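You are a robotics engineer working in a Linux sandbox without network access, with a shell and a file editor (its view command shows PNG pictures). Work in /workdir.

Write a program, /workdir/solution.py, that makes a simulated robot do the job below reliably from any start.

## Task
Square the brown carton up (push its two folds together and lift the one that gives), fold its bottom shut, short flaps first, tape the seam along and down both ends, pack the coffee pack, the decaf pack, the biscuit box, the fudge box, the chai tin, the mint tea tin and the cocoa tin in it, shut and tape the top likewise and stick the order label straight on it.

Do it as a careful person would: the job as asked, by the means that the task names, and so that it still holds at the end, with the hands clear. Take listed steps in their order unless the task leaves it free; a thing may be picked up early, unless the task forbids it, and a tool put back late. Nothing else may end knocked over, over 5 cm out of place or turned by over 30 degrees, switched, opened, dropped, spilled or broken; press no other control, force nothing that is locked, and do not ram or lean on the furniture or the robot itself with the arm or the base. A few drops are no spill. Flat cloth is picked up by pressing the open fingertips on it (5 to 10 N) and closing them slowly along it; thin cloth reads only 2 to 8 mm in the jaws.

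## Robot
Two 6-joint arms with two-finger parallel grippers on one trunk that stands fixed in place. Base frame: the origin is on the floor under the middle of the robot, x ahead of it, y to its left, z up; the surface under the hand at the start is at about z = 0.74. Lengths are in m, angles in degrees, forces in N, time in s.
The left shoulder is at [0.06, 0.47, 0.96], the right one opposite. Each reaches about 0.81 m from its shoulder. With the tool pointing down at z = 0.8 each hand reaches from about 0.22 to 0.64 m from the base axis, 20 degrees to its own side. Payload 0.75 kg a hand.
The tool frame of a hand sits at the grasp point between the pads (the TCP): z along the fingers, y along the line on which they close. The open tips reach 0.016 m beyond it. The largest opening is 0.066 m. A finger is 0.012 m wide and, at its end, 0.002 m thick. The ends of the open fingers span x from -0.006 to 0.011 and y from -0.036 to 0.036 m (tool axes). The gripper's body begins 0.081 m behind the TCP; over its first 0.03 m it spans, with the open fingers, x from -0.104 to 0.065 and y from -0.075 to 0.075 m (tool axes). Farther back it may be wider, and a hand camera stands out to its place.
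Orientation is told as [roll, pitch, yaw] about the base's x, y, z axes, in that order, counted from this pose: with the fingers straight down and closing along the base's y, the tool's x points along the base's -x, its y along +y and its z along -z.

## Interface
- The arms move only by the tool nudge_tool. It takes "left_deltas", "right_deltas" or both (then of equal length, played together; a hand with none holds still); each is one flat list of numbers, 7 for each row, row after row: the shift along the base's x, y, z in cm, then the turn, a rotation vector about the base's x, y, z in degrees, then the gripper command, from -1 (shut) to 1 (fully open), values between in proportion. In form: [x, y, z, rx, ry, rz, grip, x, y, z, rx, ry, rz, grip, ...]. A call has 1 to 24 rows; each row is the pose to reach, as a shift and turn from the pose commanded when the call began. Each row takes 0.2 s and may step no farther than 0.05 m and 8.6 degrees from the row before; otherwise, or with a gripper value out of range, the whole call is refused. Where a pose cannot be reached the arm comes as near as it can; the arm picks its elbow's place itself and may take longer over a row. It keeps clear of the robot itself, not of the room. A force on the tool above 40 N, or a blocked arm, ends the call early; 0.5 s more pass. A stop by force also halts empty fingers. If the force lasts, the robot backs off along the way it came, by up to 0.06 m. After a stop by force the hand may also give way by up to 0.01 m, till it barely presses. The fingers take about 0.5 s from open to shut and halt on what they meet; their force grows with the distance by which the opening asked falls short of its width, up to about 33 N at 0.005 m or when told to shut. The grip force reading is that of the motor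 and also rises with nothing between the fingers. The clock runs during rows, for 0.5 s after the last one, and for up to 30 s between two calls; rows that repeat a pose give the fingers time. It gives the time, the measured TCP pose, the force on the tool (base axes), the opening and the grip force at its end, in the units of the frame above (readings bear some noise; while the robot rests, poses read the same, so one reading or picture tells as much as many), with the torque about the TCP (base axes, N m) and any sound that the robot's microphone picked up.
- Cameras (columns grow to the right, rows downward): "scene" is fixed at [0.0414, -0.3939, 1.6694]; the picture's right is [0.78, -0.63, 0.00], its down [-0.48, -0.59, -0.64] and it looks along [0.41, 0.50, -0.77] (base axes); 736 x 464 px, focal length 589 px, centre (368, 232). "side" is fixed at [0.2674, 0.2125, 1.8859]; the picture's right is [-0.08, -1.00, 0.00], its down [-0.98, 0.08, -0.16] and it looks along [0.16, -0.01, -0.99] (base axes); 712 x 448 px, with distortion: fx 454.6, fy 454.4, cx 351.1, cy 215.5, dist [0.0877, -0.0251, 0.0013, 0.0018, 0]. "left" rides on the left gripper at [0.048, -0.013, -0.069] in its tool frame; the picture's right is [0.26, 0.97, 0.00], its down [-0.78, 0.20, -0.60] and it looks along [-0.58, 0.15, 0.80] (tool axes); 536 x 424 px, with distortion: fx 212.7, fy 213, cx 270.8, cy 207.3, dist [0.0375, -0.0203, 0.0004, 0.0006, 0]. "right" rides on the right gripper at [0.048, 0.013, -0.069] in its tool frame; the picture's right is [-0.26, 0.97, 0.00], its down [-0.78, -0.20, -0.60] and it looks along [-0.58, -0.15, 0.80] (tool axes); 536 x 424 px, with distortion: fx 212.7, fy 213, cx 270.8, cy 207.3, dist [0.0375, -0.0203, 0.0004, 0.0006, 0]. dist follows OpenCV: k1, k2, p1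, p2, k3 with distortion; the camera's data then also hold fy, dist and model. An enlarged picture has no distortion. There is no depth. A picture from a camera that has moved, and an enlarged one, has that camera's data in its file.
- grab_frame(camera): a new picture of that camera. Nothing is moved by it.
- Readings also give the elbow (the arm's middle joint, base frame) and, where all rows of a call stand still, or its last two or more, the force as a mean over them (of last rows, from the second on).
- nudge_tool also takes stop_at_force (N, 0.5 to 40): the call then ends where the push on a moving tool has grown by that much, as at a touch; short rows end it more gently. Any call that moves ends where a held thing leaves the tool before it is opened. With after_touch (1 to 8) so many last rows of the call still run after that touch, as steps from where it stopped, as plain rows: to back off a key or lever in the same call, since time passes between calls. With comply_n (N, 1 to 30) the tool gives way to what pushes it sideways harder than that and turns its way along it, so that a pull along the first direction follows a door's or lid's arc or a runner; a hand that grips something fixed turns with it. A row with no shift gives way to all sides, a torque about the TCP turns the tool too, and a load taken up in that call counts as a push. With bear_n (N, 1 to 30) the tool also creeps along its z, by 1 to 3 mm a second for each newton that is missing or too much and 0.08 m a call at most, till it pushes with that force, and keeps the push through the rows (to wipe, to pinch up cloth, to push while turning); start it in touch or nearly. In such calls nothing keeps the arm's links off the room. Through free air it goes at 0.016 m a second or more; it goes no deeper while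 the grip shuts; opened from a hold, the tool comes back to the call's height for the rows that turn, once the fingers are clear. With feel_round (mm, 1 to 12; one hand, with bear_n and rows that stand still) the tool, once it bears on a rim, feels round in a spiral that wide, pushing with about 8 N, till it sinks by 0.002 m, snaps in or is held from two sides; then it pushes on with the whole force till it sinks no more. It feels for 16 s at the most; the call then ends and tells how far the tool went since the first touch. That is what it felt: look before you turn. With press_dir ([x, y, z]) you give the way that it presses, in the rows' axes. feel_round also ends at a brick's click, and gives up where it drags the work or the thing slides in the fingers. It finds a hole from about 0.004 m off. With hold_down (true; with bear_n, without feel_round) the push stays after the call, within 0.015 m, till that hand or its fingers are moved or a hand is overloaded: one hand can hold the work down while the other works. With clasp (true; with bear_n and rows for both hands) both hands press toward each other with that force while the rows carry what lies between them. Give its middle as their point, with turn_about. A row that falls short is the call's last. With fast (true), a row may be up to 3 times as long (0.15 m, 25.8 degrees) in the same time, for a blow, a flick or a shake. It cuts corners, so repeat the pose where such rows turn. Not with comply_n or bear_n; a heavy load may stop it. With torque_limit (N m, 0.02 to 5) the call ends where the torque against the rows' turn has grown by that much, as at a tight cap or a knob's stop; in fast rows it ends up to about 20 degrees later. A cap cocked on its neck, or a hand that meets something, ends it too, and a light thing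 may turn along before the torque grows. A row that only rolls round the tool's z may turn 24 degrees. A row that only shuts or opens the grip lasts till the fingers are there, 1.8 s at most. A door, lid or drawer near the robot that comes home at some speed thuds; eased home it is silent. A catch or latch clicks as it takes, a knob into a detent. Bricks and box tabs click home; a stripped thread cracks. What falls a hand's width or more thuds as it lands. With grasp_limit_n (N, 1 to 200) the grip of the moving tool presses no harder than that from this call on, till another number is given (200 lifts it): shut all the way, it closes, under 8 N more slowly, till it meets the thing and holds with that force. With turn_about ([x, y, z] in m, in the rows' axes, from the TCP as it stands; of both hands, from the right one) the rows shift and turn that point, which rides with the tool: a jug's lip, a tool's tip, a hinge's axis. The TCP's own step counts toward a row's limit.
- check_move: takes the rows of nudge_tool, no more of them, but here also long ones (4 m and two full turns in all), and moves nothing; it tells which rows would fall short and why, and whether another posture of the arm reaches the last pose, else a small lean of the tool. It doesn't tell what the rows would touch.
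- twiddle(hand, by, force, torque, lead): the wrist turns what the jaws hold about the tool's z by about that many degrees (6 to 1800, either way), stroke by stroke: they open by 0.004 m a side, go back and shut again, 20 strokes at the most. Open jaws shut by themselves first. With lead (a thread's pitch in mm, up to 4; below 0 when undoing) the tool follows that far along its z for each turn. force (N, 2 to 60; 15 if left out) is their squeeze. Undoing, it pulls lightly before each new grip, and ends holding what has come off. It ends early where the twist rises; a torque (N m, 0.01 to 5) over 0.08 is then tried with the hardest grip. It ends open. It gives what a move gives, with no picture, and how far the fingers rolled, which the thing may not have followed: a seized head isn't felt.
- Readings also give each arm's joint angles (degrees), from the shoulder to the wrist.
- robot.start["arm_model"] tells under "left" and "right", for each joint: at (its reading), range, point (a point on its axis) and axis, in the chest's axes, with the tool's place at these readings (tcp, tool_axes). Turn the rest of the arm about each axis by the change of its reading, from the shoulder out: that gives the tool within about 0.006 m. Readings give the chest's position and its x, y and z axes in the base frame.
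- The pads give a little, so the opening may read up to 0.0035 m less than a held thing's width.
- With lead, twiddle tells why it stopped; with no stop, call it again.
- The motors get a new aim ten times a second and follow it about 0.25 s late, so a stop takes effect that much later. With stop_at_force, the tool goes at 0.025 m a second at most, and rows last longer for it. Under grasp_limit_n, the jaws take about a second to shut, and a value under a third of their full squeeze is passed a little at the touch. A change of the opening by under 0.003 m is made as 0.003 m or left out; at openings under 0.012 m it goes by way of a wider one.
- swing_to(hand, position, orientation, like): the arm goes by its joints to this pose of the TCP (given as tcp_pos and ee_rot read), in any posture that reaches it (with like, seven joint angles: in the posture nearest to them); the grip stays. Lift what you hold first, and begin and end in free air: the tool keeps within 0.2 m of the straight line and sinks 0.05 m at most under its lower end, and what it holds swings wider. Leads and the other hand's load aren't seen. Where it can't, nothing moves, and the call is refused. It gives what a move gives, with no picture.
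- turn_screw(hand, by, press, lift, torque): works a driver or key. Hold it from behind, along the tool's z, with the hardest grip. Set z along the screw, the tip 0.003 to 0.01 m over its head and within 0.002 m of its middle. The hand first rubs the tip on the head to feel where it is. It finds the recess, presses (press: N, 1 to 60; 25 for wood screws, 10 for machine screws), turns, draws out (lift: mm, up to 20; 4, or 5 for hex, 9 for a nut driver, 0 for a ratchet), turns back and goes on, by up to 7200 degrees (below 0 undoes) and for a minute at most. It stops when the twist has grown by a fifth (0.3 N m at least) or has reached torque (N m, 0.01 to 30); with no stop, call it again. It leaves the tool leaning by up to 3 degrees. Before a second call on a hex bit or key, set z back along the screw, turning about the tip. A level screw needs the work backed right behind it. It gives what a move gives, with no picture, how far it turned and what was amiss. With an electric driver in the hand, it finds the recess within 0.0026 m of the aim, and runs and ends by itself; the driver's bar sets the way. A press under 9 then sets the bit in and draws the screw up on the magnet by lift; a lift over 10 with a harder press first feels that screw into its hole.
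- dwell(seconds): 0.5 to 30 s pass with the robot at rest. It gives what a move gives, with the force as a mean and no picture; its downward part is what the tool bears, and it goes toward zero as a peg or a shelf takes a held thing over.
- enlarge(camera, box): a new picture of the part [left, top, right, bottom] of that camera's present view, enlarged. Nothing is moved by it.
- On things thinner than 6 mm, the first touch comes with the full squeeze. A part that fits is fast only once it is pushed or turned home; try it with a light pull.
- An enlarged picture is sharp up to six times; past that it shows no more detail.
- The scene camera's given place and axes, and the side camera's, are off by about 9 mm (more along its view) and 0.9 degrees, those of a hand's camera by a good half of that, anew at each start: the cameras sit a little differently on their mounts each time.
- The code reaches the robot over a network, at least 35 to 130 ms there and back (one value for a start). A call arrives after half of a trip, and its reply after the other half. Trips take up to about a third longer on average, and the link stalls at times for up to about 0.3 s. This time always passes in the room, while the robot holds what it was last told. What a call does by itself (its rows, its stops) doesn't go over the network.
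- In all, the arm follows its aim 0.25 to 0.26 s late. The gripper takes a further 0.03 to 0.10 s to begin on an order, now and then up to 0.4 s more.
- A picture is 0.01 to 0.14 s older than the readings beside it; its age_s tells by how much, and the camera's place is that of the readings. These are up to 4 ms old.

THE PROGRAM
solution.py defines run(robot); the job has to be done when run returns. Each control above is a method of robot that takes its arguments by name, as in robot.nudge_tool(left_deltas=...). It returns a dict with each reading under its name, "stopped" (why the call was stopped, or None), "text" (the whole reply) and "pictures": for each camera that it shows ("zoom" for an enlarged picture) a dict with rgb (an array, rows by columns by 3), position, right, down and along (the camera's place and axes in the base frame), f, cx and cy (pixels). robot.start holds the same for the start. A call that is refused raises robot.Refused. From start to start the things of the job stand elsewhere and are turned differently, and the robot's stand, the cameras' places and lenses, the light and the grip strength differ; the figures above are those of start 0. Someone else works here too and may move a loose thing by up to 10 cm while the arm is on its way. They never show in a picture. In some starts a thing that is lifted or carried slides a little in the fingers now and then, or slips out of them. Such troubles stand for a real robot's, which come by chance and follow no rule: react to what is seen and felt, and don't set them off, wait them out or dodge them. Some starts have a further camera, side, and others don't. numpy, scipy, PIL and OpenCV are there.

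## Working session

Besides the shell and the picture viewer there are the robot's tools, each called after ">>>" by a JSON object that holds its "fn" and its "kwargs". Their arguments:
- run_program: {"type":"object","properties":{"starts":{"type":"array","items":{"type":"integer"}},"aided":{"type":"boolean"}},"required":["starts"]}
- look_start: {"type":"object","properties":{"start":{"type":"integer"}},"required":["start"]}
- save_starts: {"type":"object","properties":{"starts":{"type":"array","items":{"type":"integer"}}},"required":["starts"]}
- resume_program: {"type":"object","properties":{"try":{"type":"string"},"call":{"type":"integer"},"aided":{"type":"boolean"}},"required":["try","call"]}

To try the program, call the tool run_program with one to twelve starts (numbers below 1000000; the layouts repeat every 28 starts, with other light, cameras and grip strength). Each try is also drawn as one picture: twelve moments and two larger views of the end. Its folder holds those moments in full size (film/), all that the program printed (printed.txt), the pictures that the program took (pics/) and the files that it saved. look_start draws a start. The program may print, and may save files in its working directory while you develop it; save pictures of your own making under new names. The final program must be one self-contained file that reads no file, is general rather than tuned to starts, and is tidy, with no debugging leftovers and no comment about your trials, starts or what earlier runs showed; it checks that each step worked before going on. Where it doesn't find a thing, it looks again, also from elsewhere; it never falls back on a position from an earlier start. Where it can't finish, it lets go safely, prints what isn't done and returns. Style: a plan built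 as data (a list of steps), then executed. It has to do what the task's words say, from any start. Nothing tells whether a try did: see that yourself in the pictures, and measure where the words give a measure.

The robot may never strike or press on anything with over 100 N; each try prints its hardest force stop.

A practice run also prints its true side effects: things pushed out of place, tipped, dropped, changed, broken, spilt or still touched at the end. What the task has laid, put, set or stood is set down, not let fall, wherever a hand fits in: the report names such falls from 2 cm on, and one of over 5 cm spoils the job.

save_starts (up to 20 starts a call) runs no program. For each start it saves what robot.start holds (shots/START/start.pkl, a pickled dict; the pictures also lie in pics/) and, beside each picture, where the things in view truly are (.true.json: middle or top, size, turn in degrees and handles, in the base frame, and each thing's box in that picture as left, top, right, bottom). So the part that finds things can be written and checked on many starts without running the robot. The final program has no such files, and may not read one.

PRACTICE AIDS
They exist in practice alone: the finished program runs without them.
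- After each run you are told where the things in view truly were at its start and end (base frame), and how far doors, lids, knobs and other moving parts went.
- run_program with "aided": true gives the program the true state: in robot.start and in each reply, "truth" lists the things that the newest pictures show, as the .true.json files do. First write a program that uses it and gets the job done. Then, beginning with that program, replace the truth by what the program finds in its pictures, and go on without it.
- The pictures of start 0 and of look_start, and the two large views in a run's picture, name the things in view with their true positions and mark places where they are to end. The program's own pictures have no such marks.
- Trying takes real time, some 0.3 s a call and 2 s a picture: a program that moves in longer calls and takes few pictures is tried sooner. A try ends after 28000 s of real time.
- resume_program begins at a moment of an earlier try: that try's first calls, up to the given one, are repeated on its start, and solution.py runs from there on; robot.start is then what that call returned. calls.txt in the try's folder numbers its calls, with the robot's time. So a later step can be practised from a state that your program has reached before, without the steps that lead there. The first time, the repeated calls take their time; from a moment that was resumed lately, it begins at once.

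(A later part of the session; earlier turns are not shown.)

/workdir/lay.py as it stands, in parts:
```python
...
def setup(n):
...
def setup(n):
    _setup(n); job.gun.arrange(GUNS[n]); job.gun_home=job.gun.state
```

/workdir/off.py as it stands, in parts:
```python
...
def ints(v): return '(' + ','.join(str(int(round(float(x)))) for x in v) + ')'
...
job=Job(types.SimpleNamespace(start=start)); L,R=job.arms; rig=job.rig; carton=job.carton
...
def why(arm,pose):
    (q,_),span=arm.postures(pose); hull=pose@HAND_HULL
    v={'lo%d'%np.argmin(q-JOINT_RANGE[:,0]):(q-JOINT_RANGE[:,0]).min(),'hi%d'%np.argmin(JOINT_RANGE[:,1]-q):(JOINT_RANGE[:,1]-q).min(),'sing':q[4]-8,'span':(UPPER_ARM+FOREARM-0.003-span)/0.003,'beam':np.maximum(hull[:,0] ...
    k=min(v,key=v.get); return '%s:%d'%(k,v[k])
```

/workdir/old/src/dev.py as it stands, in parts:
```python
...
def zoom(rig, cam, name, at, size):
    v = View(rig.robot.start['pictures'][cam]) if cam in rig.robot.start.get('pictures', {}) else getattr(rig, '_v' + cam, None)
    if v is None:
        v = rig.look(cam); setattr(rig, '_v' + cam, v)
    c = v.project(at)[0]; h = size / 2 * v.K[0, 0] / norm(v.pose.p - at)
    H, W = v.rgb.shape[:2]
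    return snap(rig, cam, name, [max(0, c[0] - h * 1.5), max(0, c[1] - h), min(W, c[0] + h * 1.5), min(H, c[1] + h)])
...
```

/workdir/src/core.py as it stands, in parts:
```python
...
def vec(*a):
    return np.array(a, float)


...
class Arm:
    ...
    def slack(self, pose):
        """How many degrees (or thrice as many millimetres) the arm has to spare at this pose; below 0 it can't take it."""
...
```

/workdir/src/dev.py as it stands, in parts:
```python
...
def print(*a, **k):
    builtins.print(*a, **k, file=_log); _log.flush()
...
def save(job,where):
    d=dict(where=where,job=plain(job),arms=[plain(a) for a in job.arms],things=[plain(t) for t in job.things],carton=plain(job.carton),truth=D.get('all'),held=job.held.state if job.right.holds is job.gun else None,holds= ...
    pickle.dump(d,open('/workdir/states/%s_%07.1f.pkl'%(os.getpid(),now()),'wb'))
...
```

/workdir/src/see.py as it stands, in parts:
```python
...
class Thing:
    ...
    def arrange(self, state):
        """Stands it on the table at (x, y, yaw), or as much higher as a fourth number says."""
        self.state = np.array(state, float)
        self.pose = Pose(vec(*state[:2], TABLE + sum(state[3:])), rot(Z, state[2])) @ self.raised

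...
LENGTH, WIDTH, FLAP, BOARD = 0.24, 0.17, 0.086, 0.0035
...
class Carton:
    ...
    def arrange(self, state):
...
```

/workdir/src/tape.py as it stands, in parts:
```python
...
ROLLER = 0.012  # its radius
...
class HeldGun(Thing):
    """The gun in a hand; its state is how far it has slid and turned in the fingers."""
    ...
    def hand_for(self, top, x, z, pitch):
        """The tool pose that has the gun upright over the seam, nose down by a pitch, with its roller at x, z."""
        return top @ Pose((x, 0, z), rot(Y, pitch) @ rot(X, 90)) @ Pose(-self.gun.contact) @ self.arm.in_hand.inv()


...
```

```bash
cd /workdir; for r in 212_start112 212_start117 210_start120 210_start124 206_start24 201_start64 201_start66 201_start76 194_start70 212_start116; do echo "== $r"; awk '/STEP.* tape /{c++} c==2' runs/$r/log.txt | awk '/STEP.*put_gun/{exit} {print}' | cut -c1-170 | grep -v '^STEP' | head -9; done; sed -n 95,125p src/dev.py | cut -c1-260
```

```text
== 212_start112
   check t=919 q0.83 gun (1,-1,3) [-0.7  6.9  1.3] err (-4,-5,-1) yaw 0.8 tilt 0.6
   check t=921 q0.83 gun (1,-1,4) [-0.7  6.7  1.3] err (-4,-5,0) yaw 1.1 tilt 0.1
   check t=922 q0.82 gun (1,-1,4) [-0.7  6.7  1.4] err (-4,-5,-1) yaw 1.9 tilt 0.1
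   check t=924 q0.81 gun (1,-1,4) [-0.5  6.7  2.1] err (-4,-6,0) yaw 1.4 tilt 0.1
   check t=931 q0.75 gun (3,-1,4) [-0.2  6.9  2. ] err (-4,-5,0) yaw 0.9 tilt 0.5
   check t=953 q0.70 gun (3,-1,3) [-0.4  7.2  1.6] err (-4,-4,2) yaw 0.4 tilt 0.6
  >> t=958.9 heard: snap, rip
     t=958.9 roller (-130,-2,-41) tilt -0.1 skew -0.8 pitch 36 F(-6,3,1) load 3.4 o21.8 left (0,1,5) rip
  >> t=961.1 heard: snap
== 212_start117
   check t=996 q0.83 gun (0,0,4) [0.3 6.1 0.7] err (2,0,0) yaw 2.2 tilt 0.7
   check t=998 q0.84 gun (1,0,4) [0.3 6.1 0.8] err (3,1,0) yaw 2.4 tilt 0.1
   check t=999 q0.84 gun (1,0,4) [0.3 6.1 1. ] err (2,0,0) yaw 2.1 tilt -0.2
   check t=1000 q0.84 gun (1,0,4) [0.2 6.1 1.4] err (2,0,0) yaw 2.4 tilt 0.0
   check t=1008 q0.74 gun (3,0,4) [0.4 6.1 1.1] err (2,1,0) yaw 1.1 tilt 0.6
   check t=1030 q0.72 gun (4,-1,4) [0.5 6.1 0.7] err (3,0,-2) yaw 0.5 tilt 0.3
  >> t=1036.8 heard: snap, rip, snap, rip
     t=1036.8 roller (-125,-3,-40) tilt -0.3 skew -1.7 pitch 36 F(-6,5,0) load 6.0 o22.4 left (-4,-2,4) rip
  >> t=1039.0 heard: snap
== 210_start120
   check t=929 q0.85 gun (1,-2,2) [0.  2.3 1.1] err (-1,-5,-1) yaw 1.1 tilt 0.6
   check t=931 q0.85 gun (0,-2,3) [0.2 2.4 1.3] err (0,-5,-1) yaw 2.2 tilt 0.3
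   check t=932 q0.85 gun (0,-2,3) [0.1 2.4 1.3] err (0,-5,-1) yaw 1.9 tilt 0.3
   check t=933 q0.84 gun (1,-2,3) [0.1 2.3 1.9] err (0,-5,-1) yaw 2.1 tilt 0.2
   check t=940 q0.83 gun (3,-2,3) [0.7 4.8 1.9] err (0,-6,0) yaw 1.2 tilt 0.8
   check t=961 q0.71 gun (3,-2,3) [0.5 4.6 1.6] err (0,-3,3) yaw 0.4 tilt 0.5
  >> t=967.5 heard: snap, rip
     t=967.5 roller (-128,-4,-40) tilt -0.3 skew -1.2 pitch 36 F(-5,4,0) load 4.3 o21.8 left (-4,-4,5) rip
  >> t=969.6 heard: snap
== 210_start124
   check t=1036 q0.82 gun (-1,0,3) [-0.5  7.1  1.1] err (0,-5,1) yaw 2.0 tilt 0.5
   check t=1039 q0.82 gun (-1,0,3) [-0.5  7.   1.2] err (1,-6,1) yaw 3.0 tilt 0.3
   check t=1040 q0.82 gun (-1,0,3) [-0.5  7.   1.3] err (1,-5,1) yaw 3.1 tilt 0.8
   check t=1041 q0.82 gun (-1,0,2) [-0.5  7.   2. ] err (0,-5,0) yaw 2.6 tilt 0.2
   check t=1049 q0.77 gun (2,0,3) [-0.2  7.1  2. ] err (0,-6,1) yaw 1.1 tilt 0.7
   check t=1072 q0.70 gun (2,-1,2) [-0.2  7.2  1.4] err (-1,-5,-1) yaw 0.6 tilt 0.2
  >> t=1078.5 heard: snap, rip
     t=1078.5 roller (-128,-3,-39) tilt -0.4 skew -1.2 pitch 36 F(-6,4,0) load 5.4 o22.3 left (-5,-4,5) rip
  >> t=1080.8 heard: snap
== 206_start24
   check t=986 q0.88 gun (3,1,3) [0.  6.9 0.6] err (-5,3,0) yaw 2.3 tilt 0.6
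   check t=989 q0.88 gun (3,0,4) [0.1 7.1 0.8] err (-4,2,-1) yaw 2.1 tilt -0.1
   check t=990 q0.89 gun (3,0,3) [0.  7.1 0.8] err (-5,3,-1) yaw 1.9 tilt -0.1
   check t=992 q0.89 gun (3,0,3) [0.1 7.1 1.8] err (-4,2,0) yaw 2.3 tilt -0.1
   check t=999 q0.79 gun (5,0,3) [0.3 7.1 1. ] err (-5,2,0) yaw 1.9 tilt 0.8
   check t=1021 q0.72 gun (6,-1,3) [0.3 7.1 0.6] err (-5,-3,-1) yaw 1.0 tilt 0.5
  >> t=1027.2 heard: snap, rip
     t=1027.2 roller (-124,-3,-39) tilt -0.2 skew -1.7 pitch 36 F(-5,4,0) load 5.4 o22.8 left (-5,-4,6) rip
  >> t=1030.4 heard: snap
== 201_start64
   check t=901 q0.85 gun (-4,-1,4) [0.1 3.1 1.5] err (-1,-5,-1) yaw 0.7 tilt 0.1
   check t=910 q0.75 gun (-2,-2,5) [0.3 4.7 2.2] err (0,-6,0) yaw 1.3 tilt 0.8
   check t=933 q0.71 gun (-2,-3,4) [0.3 5.3 1.9] err (-2,-6,3) yaw 0.8 tilt 0.6
  >> t=939.5 heard: snap, rip
     t=939.5 roller (-129,-3,-40) tilt 0.1 skew -1.2 pitch 36 F(-6,3,0) load 4.4 o22.1 left (-6,-3,4) rip
  >> t=941.7 heard: snap
     t=941.7 roller (-128,1,-31) tilt -0.1 skew -1.0 pitch 48 F(-5,3,2) load 4.0 o22.1 left (-5,-3,4) 
== 201_start66
   check t=845 q0.82 gun (1,-1,1) [0.2 8.9 0.8] err (-1,-10,1) yaw 1.2 tilt 0.1
   check t=848 q0.84 gun (1,-1,0) [0.2 8.9 0.9] err (-1,-10,1) yaw 2.1 tilt 0.1
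   check t=849 q0.84 gun (1,-1,1) [0.3 8.9 1. ] err (-1,-10,1) yaw 2.3 tilt 0.3
   check t=850 q0.84 gun (1,-1,0) [0.3 8.8 2. ] err (-1,-9,1) yaw 2.0 tilt 0.1
   check t=857 q0.81 gun (3,-1,0) [0.6 8.7 1.2] err (0,-9,2) yaw 0.6 tilt 0.7
   check t=879 q0.70 gun (4,-2,0) [0.3 9.2 0.8] err (-3,-7,2) yaw 0.2 tilt 0.7
  >> t=885.7 heard: snap, rip
     t=885.7 roller (-128,-2,-39) tilt -0.2 skew -0.9 pitch 36 F(-7,4,1) load 4.8 o22.4 left (-4,-3,7) rip
  >> t=887.8 heard: snap
== 201_start76
   check t=955 q0.89 gun (2,1,3) [-0.4  5.7  0.8] err (6,8,-2) yaw 1.5 tilt -0.0
   check t=957 q0.90 gun (2,0,3) [-0.5  5.6  1. ] err (5,8,-2) yaw 2.0 tilt -0.2
   check t=958 q0.89 gun (2,0,3) [-0.5  5.6  1.1] err (5,8,-2) yaw 2.7 tilt -0.1
   check t=959 q0.89 gun (2,0,3) [-0.5  5.6  2.2] err (5,9,-2) yaw 2.1 tilt -0.2
   check t=966 q0.86 gun (5,1,3) [-0.2  5.7  1.1] err (5,8,-2) yaw 1.3 tilt 0.3
   check t=988 q0.74 gun (4,0,3) [-0.2  5.8  0.8] err (6,6,-4) yaw 1.3 tilt 0.5
  >> t=994.0 heard: snap, rip
     t=994.0 roller (-122,-3,-38) tilt 0.1 skew -2.1 pitch 36 F(-5,3,0) load 5.9 o23.0 left (-1,0,5) rip
  >> t=997.4 heard: snap
== 194_start70
   check t=841 q0.90 gun (0,-2,4) [-0.4  7.3  1. ] err (3,-2,0) yaw 0.4 tilt 0.1
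   check t=844 q0.90 gun (-1,-2,4) [-0.4  7.3  1.3] err (3,-2,-1) yaw 1.2 tilt 0.3
   check t=845 q0.90 gun (-1,-2,4) [-0.4  7.4  1.3] err (3,-2,0) yaw 1.4 tilt 0.3
   check t=846 q0.88 gun (0,-2,4) [-0.4  7.5  2. ] err (3,-2,-1) yaw 1.1 tilt 0.4
   check t=853 q0.88 gun (2,-1,3) [-0.2  7.3  1.5] err (4,-2,0) yaw 0.5 tilt 0.4
   check t=875 q0.71 gun (1,-3,3) [-0.2  7.7  1.4] err (2,-1,1) yaw 0.2 tilt 0.6
  >> t=880.7 heard: snap, rip
     t=880.7 roller (-130,-4,-39) tilt 0.1 skew -0.9 pitch 36 F(-4,3,0) load 3.6 o22.0 left (-3,-3,5) rip
  >> t=882.9 heard: snap
== 212_start116
   check t=1039 q0.80 gun (1,0,2) [-0.5  2.9  1. ] err (4,-1,0) yaw 2.2 tilt 0.8
   check t=1042 q0.77 gun (2,0,2) [-0.5  2.8  1.1] err (3,-1,1) yaw 2.7 tilt 0.1
   check t=1044 q0.77 gun (2,0,2) [-0.5  2.9  1. ] err (3,-2,0) yaw 3.0 tilt 0.0
   check t=1045 q0.75 gun (2,0,2) [-0.4  2.9  1.6] err (4,-2,0) yaw 2.2 tilt 0.2
   check t=1052 q0.72 gun (4,0,2) [0.3 5.2 1.8] err (3,-1,1) yaw 0.6 tilt 0.6
   check t=1075 q0.72 gun (4,-1,2) [0.4 5.3 1.4] err (3,-2,2) yaw 0.6 tilt 0.4
  >> t=1083.6 heard: snap
     t=1083.6 roller (-130,0,-32) tilt 0.1 skew -1.0 pitch 48 F(-5,3,2) load 4.0 o21.8 left (-4,-3,5) 
wrapm(Eyes,'survey',lambda j,r:print('   ',*[thing_line(t) for t in j.things],box_line(D['all'])))
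def gun_line(job):
    t=D['truth'].get('red tape gun'); h=job.held; h.arrange(h.state); P=h.pose@Pose((0,0,0.029))
    return 'gun %s %s '%(ints(1000*h.state[:3]),np.round(h.state[3:],1))+(t and 'err %s yaw %.1f tilt %.1f'%(ints(1000*job.carton.top.R.T@(P.p-t['centre'])),wrap(math.degrees(math.atan2(P.R[1,0],P.R[0,0]))-t['yaw']),math.degrees(math.acos(P.R[2,2]))-t['tilt'])
wrapm(Taper,'tape',lambda j,r,*a:D.update(taping=0),lambda j,*a:D.update(taping=1))
def _cg(j,r):
    q=_refine(D['views'],j.held,(0.01,0.001,0.005,1.5,8,2)); print('   check t=%.0f q%.2f'%(now(),q),gun_line(j)); keep(D['views'],'gun')
wrapm(Taper,'check_gun',_cg)
def roller_line(j):
    R,T=j.right,j.carton.top; P=T.inv()@R.pose@R.in_hand
    return 'roller %s tilt %.1f skew %.1f pitch %.0f F%s load %.1f o%.1f left %s'%(ints(1000*(P@j.gun.contact)),math.degrees(P.R[2,2]),math.degrees(P.R[0,2]),math.degrees(math.asin(-P.R[2,0])),ints(T.R.T@R.felt()),norm(R.load),1000*R.opening,ints(1000*(j.left.
_take = Rig.take
def _take2(self, reply):
    extra = [l for l in reply['text'].split('\n') if not l.startswith(('time:', 'left_', 'right_', 'chest')) and 'joints allow' not in l and 'stops so far' not in l and l!='heard: rip']
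    if extra: print('  >> t=%.1f' % reply.get('time', -1), ' / '.join(extra)[:170])
    _take(self, reply)
    if D['verbose']>1: st()
    if D.get('taping') and (D['verbose'] or 'snap' in reply['text']): print('     t=%.1f'%now(),roller_line(D['job']),'rip' if 'rip' in reply['text'] else '')
Rig.take = _take2
def flat(v):
    return ('Pose',v.p,v.R) if isinstance(v,Pose) else v
def unflat(v):
    return Pose(v[1],v[2]) if isinstance(v,tuple) and len(v)==3 and isinstance(v[0],str) and v[0]=='Pose' else v
def plain(o): return {k:flat(v) for k,v in vars(o).items() if isinstance(v,(Pose,np.ndarray,int,float,bool,str,type(None),np.floating,np.bool_))}
def save(job,where):
    d=dict(where=where,job=plain(job),arms=[plain(a) for a in job.arms],things=[plain(t) for t in job.things],carton=plain(job.carton),truth=D.get('all'),held=job.held.state if job.right.holds is job.gun else None,holds=[a.holds and a.holds.name for a in job.a
    pickle.dump(d,open('/workdir/states/%s_%07.1f.pkl'%(os.getpid(),now()),'wb'))
def restore(job):
    t=job.rig.robot.start['time']; best=None
    if t<1: return (0,0)
    for f in sorted(glob.glob('/workdir/states/*.pkl'),key=os.path.getmtime):
```

```bash
cd /workdir; for r in 206_start26 210_start122; do echo "== $r"; awk '/STEP.* tape /{c++} c==2' runs/$r/log.txt | awk '/STEP.*take_label/{exit} {print}' | cut -c1-190 | grep -v '^STEP' | grep -v 'watch t=\|confirm' | head -24; done; for r in 208_start26 209_start26; do echo == $r; grep -n 'roller\|heard\|stopped' runs/$r/log.txt | cut -c1-170 | head -40; done
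```

```text
== 206_start26
   check t=970 q0.82 gun (1,0,-2) [-0.2  1.8  1.2] err (10,-3,0) yaw 2.1 tilt 0.6
   check t=972 q0.81 gun (2,0,-1) [-0.3  1.6  1.2] err (11,-3,0) yaw 2.0 tilt -0.0
   check t=973 q0.83 gun (2,0,-2) [-0.5  1.6  1.3] err (11,-3,0) yaw 1.6 tilt 0.5
   check t=974 q0.83 gun (2,0,-2) [-0.5  1.6  1.9] err (11,-3,0) yaw 1.0 tilt 0.7
   check t=982 q0.74 gun (4,-1,-1) [0.  3.8 2.1] err (11,-2,0) yaw 0.4 tilt 0.4
   check t=1008 q0.69 gun (4,-1,-2) [0.  4.  1.7] err (9,0,1) yaw 0.7 tilt 0.1
  >> t=1010.1 heard: snap, rip
     t=1010.1 roller (-133,2,-13) tilt -0.2 skew -0.1 pitch 30 F(-9,4,3) load 7.0 o21.9 left (-5,-5,6) rip
  >> t=1014.2 heard: snap, rip
     t=1014.2 roller (-130,-3,-39) tilt 0.1 skew -0.9 pitch 36 F(-5,4,0) load 3.9 o21.9 left (-5,-5,6) rip
  >> t=1016.5 heard: snap
     t=1016.5 roller (-130,0,-31) tilt -0.1 skew -0.9 pitch 48 F(-6,3,2) load 4.0 o21.9 left (-5,-5,6) 
   set down t=1043.0 | r p(367,-605,767) e(-3,2,-4) r1.3 F(-1,2,4) o51.6
   taped share 0.96
   taped share 1.00
   taped share 0.57
   FAILED t=1061.1 | l p(376,220,1068) e(-4,2,4) r1.6 F(4,0,-1) o65.9 | r p(219,-22,932) e(2,0,0) r1.8 F(1,8,-2) o65.6
    est (392,-53,793) y-21 sh86 U(88,90,86,88) | err(10,-4,1) -0.7 up(0,0,10) phi88 bT=90 fT=90 lB=90 lT=90
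shut and tape the top: it didn't work
   recovered t=1075
   taped share 0.96
   taped share 1.00
   taped share 0.57
   check t=1138 q0.76 gun (0,0,-2) [-0.4  1.7  1. ] err (7,-3,0) yaw 1.2 tilt -0.2
== 210_start122
   check t=936 q0.79 gun (3,0,2) [-0.1  7.1  1.1] err (0,-10,0) yaw 1.3 tilt 0.3
   check t=938 q0.82 gun (3,0,2) [-0.1  7.1  1.1] err (0,-10,1) yaw 1.5 tilt 0.2
   check t=939 q0.83 gun (3,0,2) [-0.1  7.   1.1] err (-1,-10,1) yaw 2.2 tilt 0.1
   check t=940 q0.83 gun (3,0,2) [-0.   7.   1.9] err (0,-10,1) yaw 1.9 tilt 0.1
   check t=947 q0.80 gun (6,0,2) [0.3 7.  1.2] err (0,-10,1) yaw 0.2 tilt 0.7
   check t=970 q0.69 gun (7,-2,1) [0.2 7.3 1.3] err (-2,-7,3) yaw 0.6 tilt 0.5
  >> t=972.8 heard: snap, rip
     t=972.8 roller (-128,1,-13) tilt -0.0 skew -0.3 pitch 29 F(-7,4,1) load 7.0 o22.4 left (-4,-3,6) rip
  >> t=975.6 heard: snap, rip
     t=975.6 roller (-126,0,-37) tilt -0.3 skew -0.2 pitch 29 F(-6,1,3) load 7.5 o22.7 left (-4,-4,6) rip
  >> t=979.0 heard: snap
     t=979.0 roller (-124,-1,-33) tilt 0.4 skew -1.2 pitch 47 F(-4,3,1) load 4.0 o22.9 left (-4,-4,6) 
   set down t=1001.2 | r p(402,-362,768) e(-3,-2,-3) r1.1 F(-2,-1,4) o51.7
   taped share 0.96
   taped share 1.00
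   taped share 0.57
   FAILED t=1017.5 | l p(338,198,1075) e(-3,1,2) r0.8 F(3,-2,0) o65.8 | r p(199,11,913) e(-3,0,3) r0.7 F(0,0,1) o65.8
    est (406,-56,793) y-19 sh87 U(89,89,85,85) | err(-3,-4,1) -0.8 up(0,0,10) phi88 bT=90 fT=90 lB=90 lT=90
shut and tape the top: it didn't work
   recovered t=1030
   taped share 0.96
   taped share 1.00
   taped share 0.57
   check t=1085 q0.84 gun (-2,0,1) [0.1 7.6 1. ] err (-2,-7,1) yaw 0.4 tilt 0.1
== 208_start26
8:     t=1003.2 roller (-112,2,27) tilt -0.4 skew 0.1 pitch 33 F(2,-3,1) load 0.0 o21.6 left (-1,-1,6) ['rip']
10:     t=1006.8 roller (-145,0,-13) tilt -0.1 skew -0.0 pitch 30 F(0,2,1) load 0.0 o21.6 left (-1,-1,6) ['rip']
11:     t=1008.6 roller (-132,-1,-13) tilt -0.3 skew -0.1 pitch 30 F(-9,4,1) load 7.0 o21.9 left (-5,-4,5) ['rip']
12:     t=1010.0 roller (-132,-1,-13) tilt -0.3 skew -0.1 pitch 30 F(-3,1,1) load 6.2 o21.9 left (-5,-4,6) ['rip']
13:     t=1011.6 roller (-131,1,-24) tilt -0.9 skew -0.4 pitch 30 F(-7,1,3) load 8.3 o21.9 left (-5,-4,6) ['rip']
14:  >> t=1014.5 heard: snap, rip
15:     t=1014.5 roller (-129,-2,-41) tilt -0.5 skew -1.5 pitch 36 F(-5,4,0) load 5.6 o21.9 left (-5,-4,6) rip
16:  >> t=1016.8 heard: snap
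17:     t=1016.8 roller (-128,-1,-31) tilt -0.1 skew -1.2 pitch 47 F(-4,3,2) load 4.0 o21.9 left (-5,-4,6) 
== 209_start26
9:     t=1009.4 n3 roller (-133,1,-13) tilt -0.0 skew -0.1 pitch 29 F(-9,4,3) l 8] err (10,2,2) yaw 0.1 tilt 1.0 (-241,-1,98) 1
10:     t=1010.5 n1 roller (-133,1,-14) tilt -0.3 skew -0.1 pitch 29 F(-7,2,3) l 8] err (10,1,2) yaw 0.3 tilt 1.3 (-240,-1,97) 0
11:     t=1011.8 n2 roller (-133,1,-26) tilt -0.4 skew -0.1 pitch 30 F(-5,2,3) l 8] err (10,1,2) yaw 0.4 tilt 1.4 (-240,-1,85) 0
12:     t=1012.8 n1 roller (-132,0,-37) tilt -0.1 skew 0.0 pitch 29 F(-5,1,3) lo 8] err (10,1,3) yaw 0.3 tilt 1.1 (-240,-1,74) 1
13:     t=1014.2 n3 roller (-129,-3,-40) tilt -0.1 skew -1.4 pitch 36 F(-6,3,0)  ] err (10,0,3) yaw -1.1 tilt 1.1 (-224,-1,81) 0
14:     t=1015.5 n3 roller (-128,-2,-33) tilt 0.3 skew -1.4 pitch 42 F(-5,4,1) l ] err (10,0,3) yaw -1.5 tilt 0.7 (-211,1,95) 0
15:  >> t=1016.9 heard: snap
16:     t=1016.9 roller (-129,0,-30) tilt 0.4 skew -1.1 pitch 47 F(-5,3,2) load 4.0 o21.9 left (-5,-4,6) 
17:     t=1016.9 n2 roller (-129,0,-30) tilt 0.4 skew -1.1 pitch 47 F(-5,3,2) lo ] err (10,0,3) yaw -1.3 tilt 0.6 (-197,2,105) 0
18:     t=1018.2 n3 roller (-166,-2,-42) tilt 0.3 skew -0.2 pitch 50 F(2,-3,0) l ] err (11,0,3) yaw -1.3 tilt 0.7 (-229,-1,95) 0
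```

```bash
cd /workdir; cat off.py | head -30; cat lay.py | head -30; grep -n -A22 'def tape_gun' src/see.py; grep -n -A16 '^def ease' src/*.py; grep -n -A14 'def taped_share' src/see.py; grep -n '^SEAM' src/*.py
```

```text
import sys,pickle,json,glob,os,types,time
exec(''.join(open(f'/workdir/src/{n}.py').read()+'\n' for n in 'core see calib rig job fold tape pack label plan'.split() if os.path.exists(f'/workdir/src/{n}.py')))
from PIL import Image
np.set_printoptions(precision=4, suppress=True, linewidth=200)
def ints(v): return '(' + ','.join(str(int(round(float(x)))) for x in v) + ')'
start=pickle.load(open('/workdir/shots/0/start.pkl','rb'))
job=Job(types.SimpleNamespace(start=start)); L,R=job.arms; rig=job.rig; carton=job.carton
def load(f):
    d=pickle.load(open(f,'rb')); V=[]
    for s in d['views']:
        v=View.__new__(View); v.rgb=cv2.imdecode(s['jpg'],1); v.pose=Pose(*s['pose']); v.K,v.dist=s['K'],s['dist']; v.size=np.array(v.rgb.shape[1::-1]); v.masks={}
        v.clear=np.unpackbits(s['clear'])[:v.size.prod()].reshape(v.size[::-1])>0; v.balance(s['grey']); v.arm=L if s['arm']=='left' else R; v.hand=Pose(*s['tool']); V.append(v)
    carton.lying=d['carton'][1]
    if d['carton'][0] is not None: carton.arrange(d['carton'][0])
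    for t in job.things:
        if d['things'][t.name] is not None and len(d['things'][t.name])==3: t.arrange(d['things'][t.name])
    return V,d
def draw(v,*things,gain=1.3):
    im=np.clip(v.rgb*float(gain),0,255).astype(np.uint8)
    for t in things:
        for p in t.pieces:
            for _,E in p.parts:
                for a,b,*_ in E:
                    P=p.pose@np.linspace(a,b,6)
                    if ((v.pose.inv()@P)[:,2]>0.01).all(): cv2.polylines(im,[np.int32((v.project(P)-0.5)*16)],False,(0,255,255),1,cv2.LINE_AA,4)
    return im
def sheet(ims,cols=3,scale=1.0):
    ims=list(ims); ims+=[ims[0]*0]*(-len(ims)%cols)
    Image.fromarray(cv2.resize(np.vstack([np.hstack(ims[i:i+cols]) for i in range(0,len(ims),cols)]),None,fx=scale,fy=scale,interpolation=cv2.INTER_AREA)).save('/workdir/v/a.png')
def why(arm,pose):
from off import *
LAY={}
for n in range(28):
    T={}
    for f in glob.glob(f'/workdir/shots/{n}/pics/*.true.json'):
        d=json.load(open(f))
        for t in (d if isinstance(d,list) else d.get('things',d)): T[t['name']]=t
    LAY[n]=T
def setup(n):
    T=LAY[n]; i=T.get('brown carton inside'); 
    if 'brown carton' in T: c=T['brown carton']; p=vec(*c['centre'][:2]); yaw=c['yaw']+90
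    else: yaw=i['yaw']+90; p=vec(*i['top'][:2])+0.045*heading(yaw)[:2]
    carton.lying=True; carton.arrange(np.r_[p,yaw,FLAT,np.zeros(8)])
    for t in job.things:
        t.on_table=True
        tr=next((v for k,v in T.items() if k.endswith(t.name)),None)
        if tr: t.arrange([*tr['centre'][:2],tr['yaw']+(90 if t is job.label else 0)])
        else: t.state=t.pose=None
    job.gun_home=job.gun.state
GUNS=pickle.load(open('/workdir/guns.pkl','rb')); GUNS.update({24:[0.414,-0.476,10],25:[0.464,-0.526,10],26:[0.414,-0.576,10],27:[0.464,-0.426,10]})
_setup=setup
def setup(n):
    _setup(n); job.gun.arrange(GUNS[n]); job.gun_home=job.gun.state
src/job.py:221:def ease(arm, poses, room=None, enough=10.0):
src/job.py-222-    """How much an arm has to spare at the tightest of some poses, up to enough; None if it can't take them all."""
src/job.py-223-    spare = enough
src/job.py-224-    for pose in poses:
src/job.py-225-        spare = min(spare, arm.slack(pose))
src/job.py-226-        if spare < 1:
src/job.py-227-            return None
src/job.py-228-    if np.abs(np.diff([arm.postures(pose)[0][0] for pose in poses], axis=0)).max(initial=0) > 140:
src/job.py-229-        return None
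src/job.py-230-    if room:
src/job.py-231-        spare = min(spare, min(room(pose) for pose in poses) / 0.001 + 1)
src/job.py-232-    return spare if spare >= 1 else None
src/job.py-233-
src/job.py-234-
src/job.py-235-def less(score, cost):
src/job.py-236-    return None if score is None else score - cost
472:def taped_share(views, top, line):
473-    """The share of some points in the top's frame that show tape: it is redder than the card on both sides."""
474-    def redness(view, side):
475-        rgb = np.mean([view.at(view.light, view.project(top @ (np.array(line) + y * Y))) for y in side + np.linspace(-0.008, 0.008, 5)], 0)
476-        return np.log((rgb[:, 0] + 0.01) / (rgb[:, 1] + 0.01))
477-    shown = [view.sees(top @ line) & (redness(view, 0) > np.maximum(redness(view, 0.048), redness(view, -0.048)) + 0.055) for view in views]
478-    return float(np.mean(np.any(shown, 0)))
src/see.py:234:SEAM = np.array([[x, 0, BOARD / 2] for x in np.linspace(-0.11, 0.11, 23)])
```

```bash
cd /workdir; grep -n -A16 'def .*gun' src/see.py | head -40; sed -n 30,34p off.py; cat > /tmp/t.py <<'E'
from lay import *
setup(0)
carton.lying=False
wall=LENGTH/2+BOARD+ROLLER
for at in ((0.392,-0.054),(0.38,-0.056),(0.405,-0.05)):
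  for sw in (0,4,8):
    carton.arrange(np.r_[at,-20,90,np.full(4,90),np.full(4,90)])
    top=carton.top
    held=HeldGun(job.gun,R); held.arrange(vec(0.003,0,0.002,0,sw,0))
    print(at,sw,'top z %.3f'%top.p[2],*['p%d: %s'%(p,ints([R.slack(held.hand_for(top,x,z,p)) for x,z in ((-wall-0.012,-0.014),(-wall,-0.014),(-wall,-0.028),(-wall,-0.038))])) for p in (20,24,27,30)])
print(why(R,held.hand_for(top,-wall,-0.038,24)))
E
PYTHONPATH=/workdir ./py /tmp/t.py
```

```text
def why(arm,pose):
    (q,_),span=arm.postures(pose); hull=pose@HAND_HULL
    v={'lo%d'%np.argmin(q-JOINT_RANGE[:,0]):(q-JOINT_RANGE[:,0]).min(),'hi%d'%np.argmin(JOINT_RANGE[:,1]-q):(JOINT_RANGE[:,1]-q).min(),'sing':q[4]-8,'span':(UPPER_ARM+FOREARM-0.003-span)/0.003,'beam':np.maximum(hull[:,0]-BEAM_FRONT,hull[:,2]-BEAM_TOP).min()/0.003}
    k=min(v,key=v.get); return '%s:%d'%(k,v[k])Traceback (most recent call last):
  File "/tmp/t.py", line 1, in <module>
    from lay import *
  File "/workdir/lay.py", line 1, in <module>
    from off import *
  File "/workdir/off.py", line 2, in <module>
    exec(''.join(open(f'/workdir/src/{n}.py').read()+'\n' for n in 'core see calib rig job fold tape pack label plan'.split() if os.path.exists(f'/workdir/src/{n}.py')))
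    ~~~~^^^^^^^^^^^^^^^^^^^^^^^^^^^^^^^^^^^^^^^^^^^^^^^^^^^^^^^^^^^^^^^^^^^^^^^^^^^^^^^^^^^^^^^^^^^^^^^^^^^^^^^^^^^^^^^^^^^^^^^^^^^^^^^^^^^^^^^^^^^^^^^^^^^^^^^^^^^^^^^^^
  File "<string>", line 11, in <module>
ModuleNotFoundError: No module named 'cv2'
```

```bash
cd /workdir; cat py; cp /tmp/t.py t40.py; ./py t40.py; grep -n -i 'gun' src/see.py | head
```

```text
#!/bin/bash
cd /workdir; PYTHONPATH=/workdir:$PYTHONPATH python3 "$@"
(0.392, -0.054) 0 top z 0.844 p20: (8,8,3,0) p24: (14,14,9,6) p27: (18,18,13,10) p30: (22,22,17,14)
(0.392, -0.054) 4 top z 0.844 p20: (9,9,4,1) p24: (14,14,10,6) p27: (18,18,14,10) p30: (23,23,18,15)
(0.392, -0.054) 8 top z 0.844 p20: (9,9,4,1) p24: (15,15,10,7) p27: (19,19,14,11) p30: (23,23,19,15)
(0.38, -0.056) 0 top z 0.844 p20: (8,8,3,0) p24: (14,14,9,6) p27: (18,18,13,10) p30: (22,22,17,14)
(0.38, -0.056) 4 top z 0.844 p20: (9,9,4,1) p24: (14,14,10,6) p27: (18,18,14,10) p30: (23,23,18,15)
(0.38, -0.056) 8 top z 0.844 p20: (9,9,4,1) p24: (15,15,10,7) p27: (19,19,14,11) p30: (23,23,19,15)
(0.405, -0.05) 0 top z 0.844 p20: (8,8,3,0) p24: (14,14,9,6) p27: (18,18,13,10) p30: (22,22,17,14)
(0.405, -0.05) 4 top z 0.844 p20: (9,9,4,1) p24: (14,14,10,6) p27: (18,18,14,10) p30: (23,23,18,15)
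(0.405, -0.05) 8 top z 0.844 p20: (9,9,4,1) p24: (15,15,10,7) p27: (19,19,14,11) p30: (23,23,19,15)
beam:6
207:class Gun(Thing):
208:    """The tape gun, about the middle of its outline as it lies on its side: x runs from the handle to the roller."""
213:        super().__init__("tape gun", [(colour, edges_of(shape)) for colour, shape in parts],
```

```bash
cd /workdir; sed -n 207,226p src/see.py; ./py - <<'E'
import glob
from PIL import Image
import numpy as np
fs=sorted(glob.glob('/workdir/runs/209_start26/pics/*.png'),key=lambda f:int(f.split('/')[-1].split('_')[0]))
print([f.split('/')[-1] for f in fs][-30:])
E
```

```text
class Gun(Thing):
    """The tape gun, about the middle of its outline as it lies on its side: x runs from the handle to the roller."""

    def __init__(self):
        handle, roll = (RED, (0.1305, 0.022, 0.03), (-0.08825, -0.017, 0.014)), (0.036, 0.0085, 0.005)
        parts = [(RED, block(*handle[1:], 0.006)), (ROLL, drum(0.054, 0.048, roll)), (RED, drum(0.0357, 0.001, roll + 0.0474 * Z))]
        super().__init__("tape gun", [(colour, edges_of(shape)) for colour, shape in parts],
                         [handle, (RED, (0.06, 0.06, 0.002), (*roll[:2], 0.052))], 360, ((0.307, 0.125, 0.058), (0, 0, 0)))
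        crown = np.array([edge for edge in self.parts[1][1] if edge[:2, 1].min() > 0.02])
        self.add_stance("on its roller", parts=[self.parts[0], (ROLL, crown)], raised=Pose((0, 0.029, 0.0457), rot(Y, -6.7) @ rot(X, 90)),
                        blocks=[(RED, (0.1305, 0.03, 0.01), (-0.086, 0, 0.015)), (ROLL, (0.105, 0.05, 0.02), (0.035, 0, 0.055))])
        self.weight, self.centre, self.contact = 5.5, vec(0.025, -0.005, 0.029), vec(0.1415, -0.0505, 0.029)
        self.balls = np.array([[x, -0.017, 0.029, 0.02] for x in (-0.14, -0.11, -0.08)]
                              + [[0.036, 0.0085, 0.029, 0.06], [0.095, -0.025, 0.029, 0.035], [0.138, -0.044, 0.029, 0.032]])


def order_label(height=0.075):
    """The label, so high over the table, with the bulk of its feeder: x runs from its free end inward."""
    size, foot = (0.114, 0.076, 0.0002), (0, 0, height)
    label = Thing("order label", [(WHITE, edges_of(block(size, foot)))], [(WHITE, size, foot)], 180, ((0.15, 0.11, height), (0.018, 0, 0)))
['673_right.png', '676_right.png', '678_right.png', '680_right.png', '687_right.png', '707_right.png', '710_right.png', '712_right.png', '714_right.png', '716_right.png', '718_right.png', '720_right.png', '722_right.png', '724_right.png', '728_scene.png', '729_zoom.png']
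```

```bash
cd /workdir; ./py - <<'E'
from PIL import Image
a=Image.open('/workdir/runs/209_start26/pics/729_zoom.png').convert('RGB'); print(a.size)
import glob
z=sorted(glob.glob('/workdir/runs/0*/pics/*zoom.png'))
print(len(z),z[:20])
b=Image.open('/workdir/runs/214_start88/film/'+sorted(__import__('os').listdir('/workdir/runs/214_start88/film'))[0]).convert('RGB').crop((170,310,350,400)).resize((900,450),Image.LANCZOS)
M=Image.new('RGB',(900,450+a.size[1])); M.paste(a,(0,0)); M.paste(b,(0,a.size[1])); M.point(lambda v:min(255,int(v*1.4))).save('/workdir/v/a.png')
E
```

```text
(736, 464)
248 ['/workdir/runs/003_start0/pics/001_zoom.png', '/workdir/runs/003_start0/pics/002_zoom.png', '/workdir/runs/003_start0/pics/003_zoom.png', '/workdir/runs/003_start0/pics/004_zoom.png', '/workdir/runs/003_start0/pics/005_zoom.png', '/workdir/runs/003_start0/pics/006_zoom.png', '/workdir/runs/003_start0/pics/007_zoom.png', '/workdir/runs/003_start0/pics/008_zoom.png', '/workdir/runs/004_start0/pics/030_zoom.png', '/workdir/runs/004_start0/pics/034_zoom.png', '/workdir/runs/006_start4/pics/005_zoom.png', '/workdir/runs/006_start4/pics/007_zoom.png', '/workdir/runs/006_start4/pics/009_zoom.png', '/workdir/runs/006_start4/pics/011_zoom.png', '/workdir/runs/006_start4/pics/014_zoom.png', '/workdir/runs/006_start4/pics/016_zoom.png', '/workdir/runs/006_start4/pics/019_zoom.png', '/workdir/runs/006_start4/pics/021_zoom.png', '/workdir/runs/006_start4/pics/023_zoom.png', '/workdir/runs/008_start4/pics/011_zoom.png']
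```

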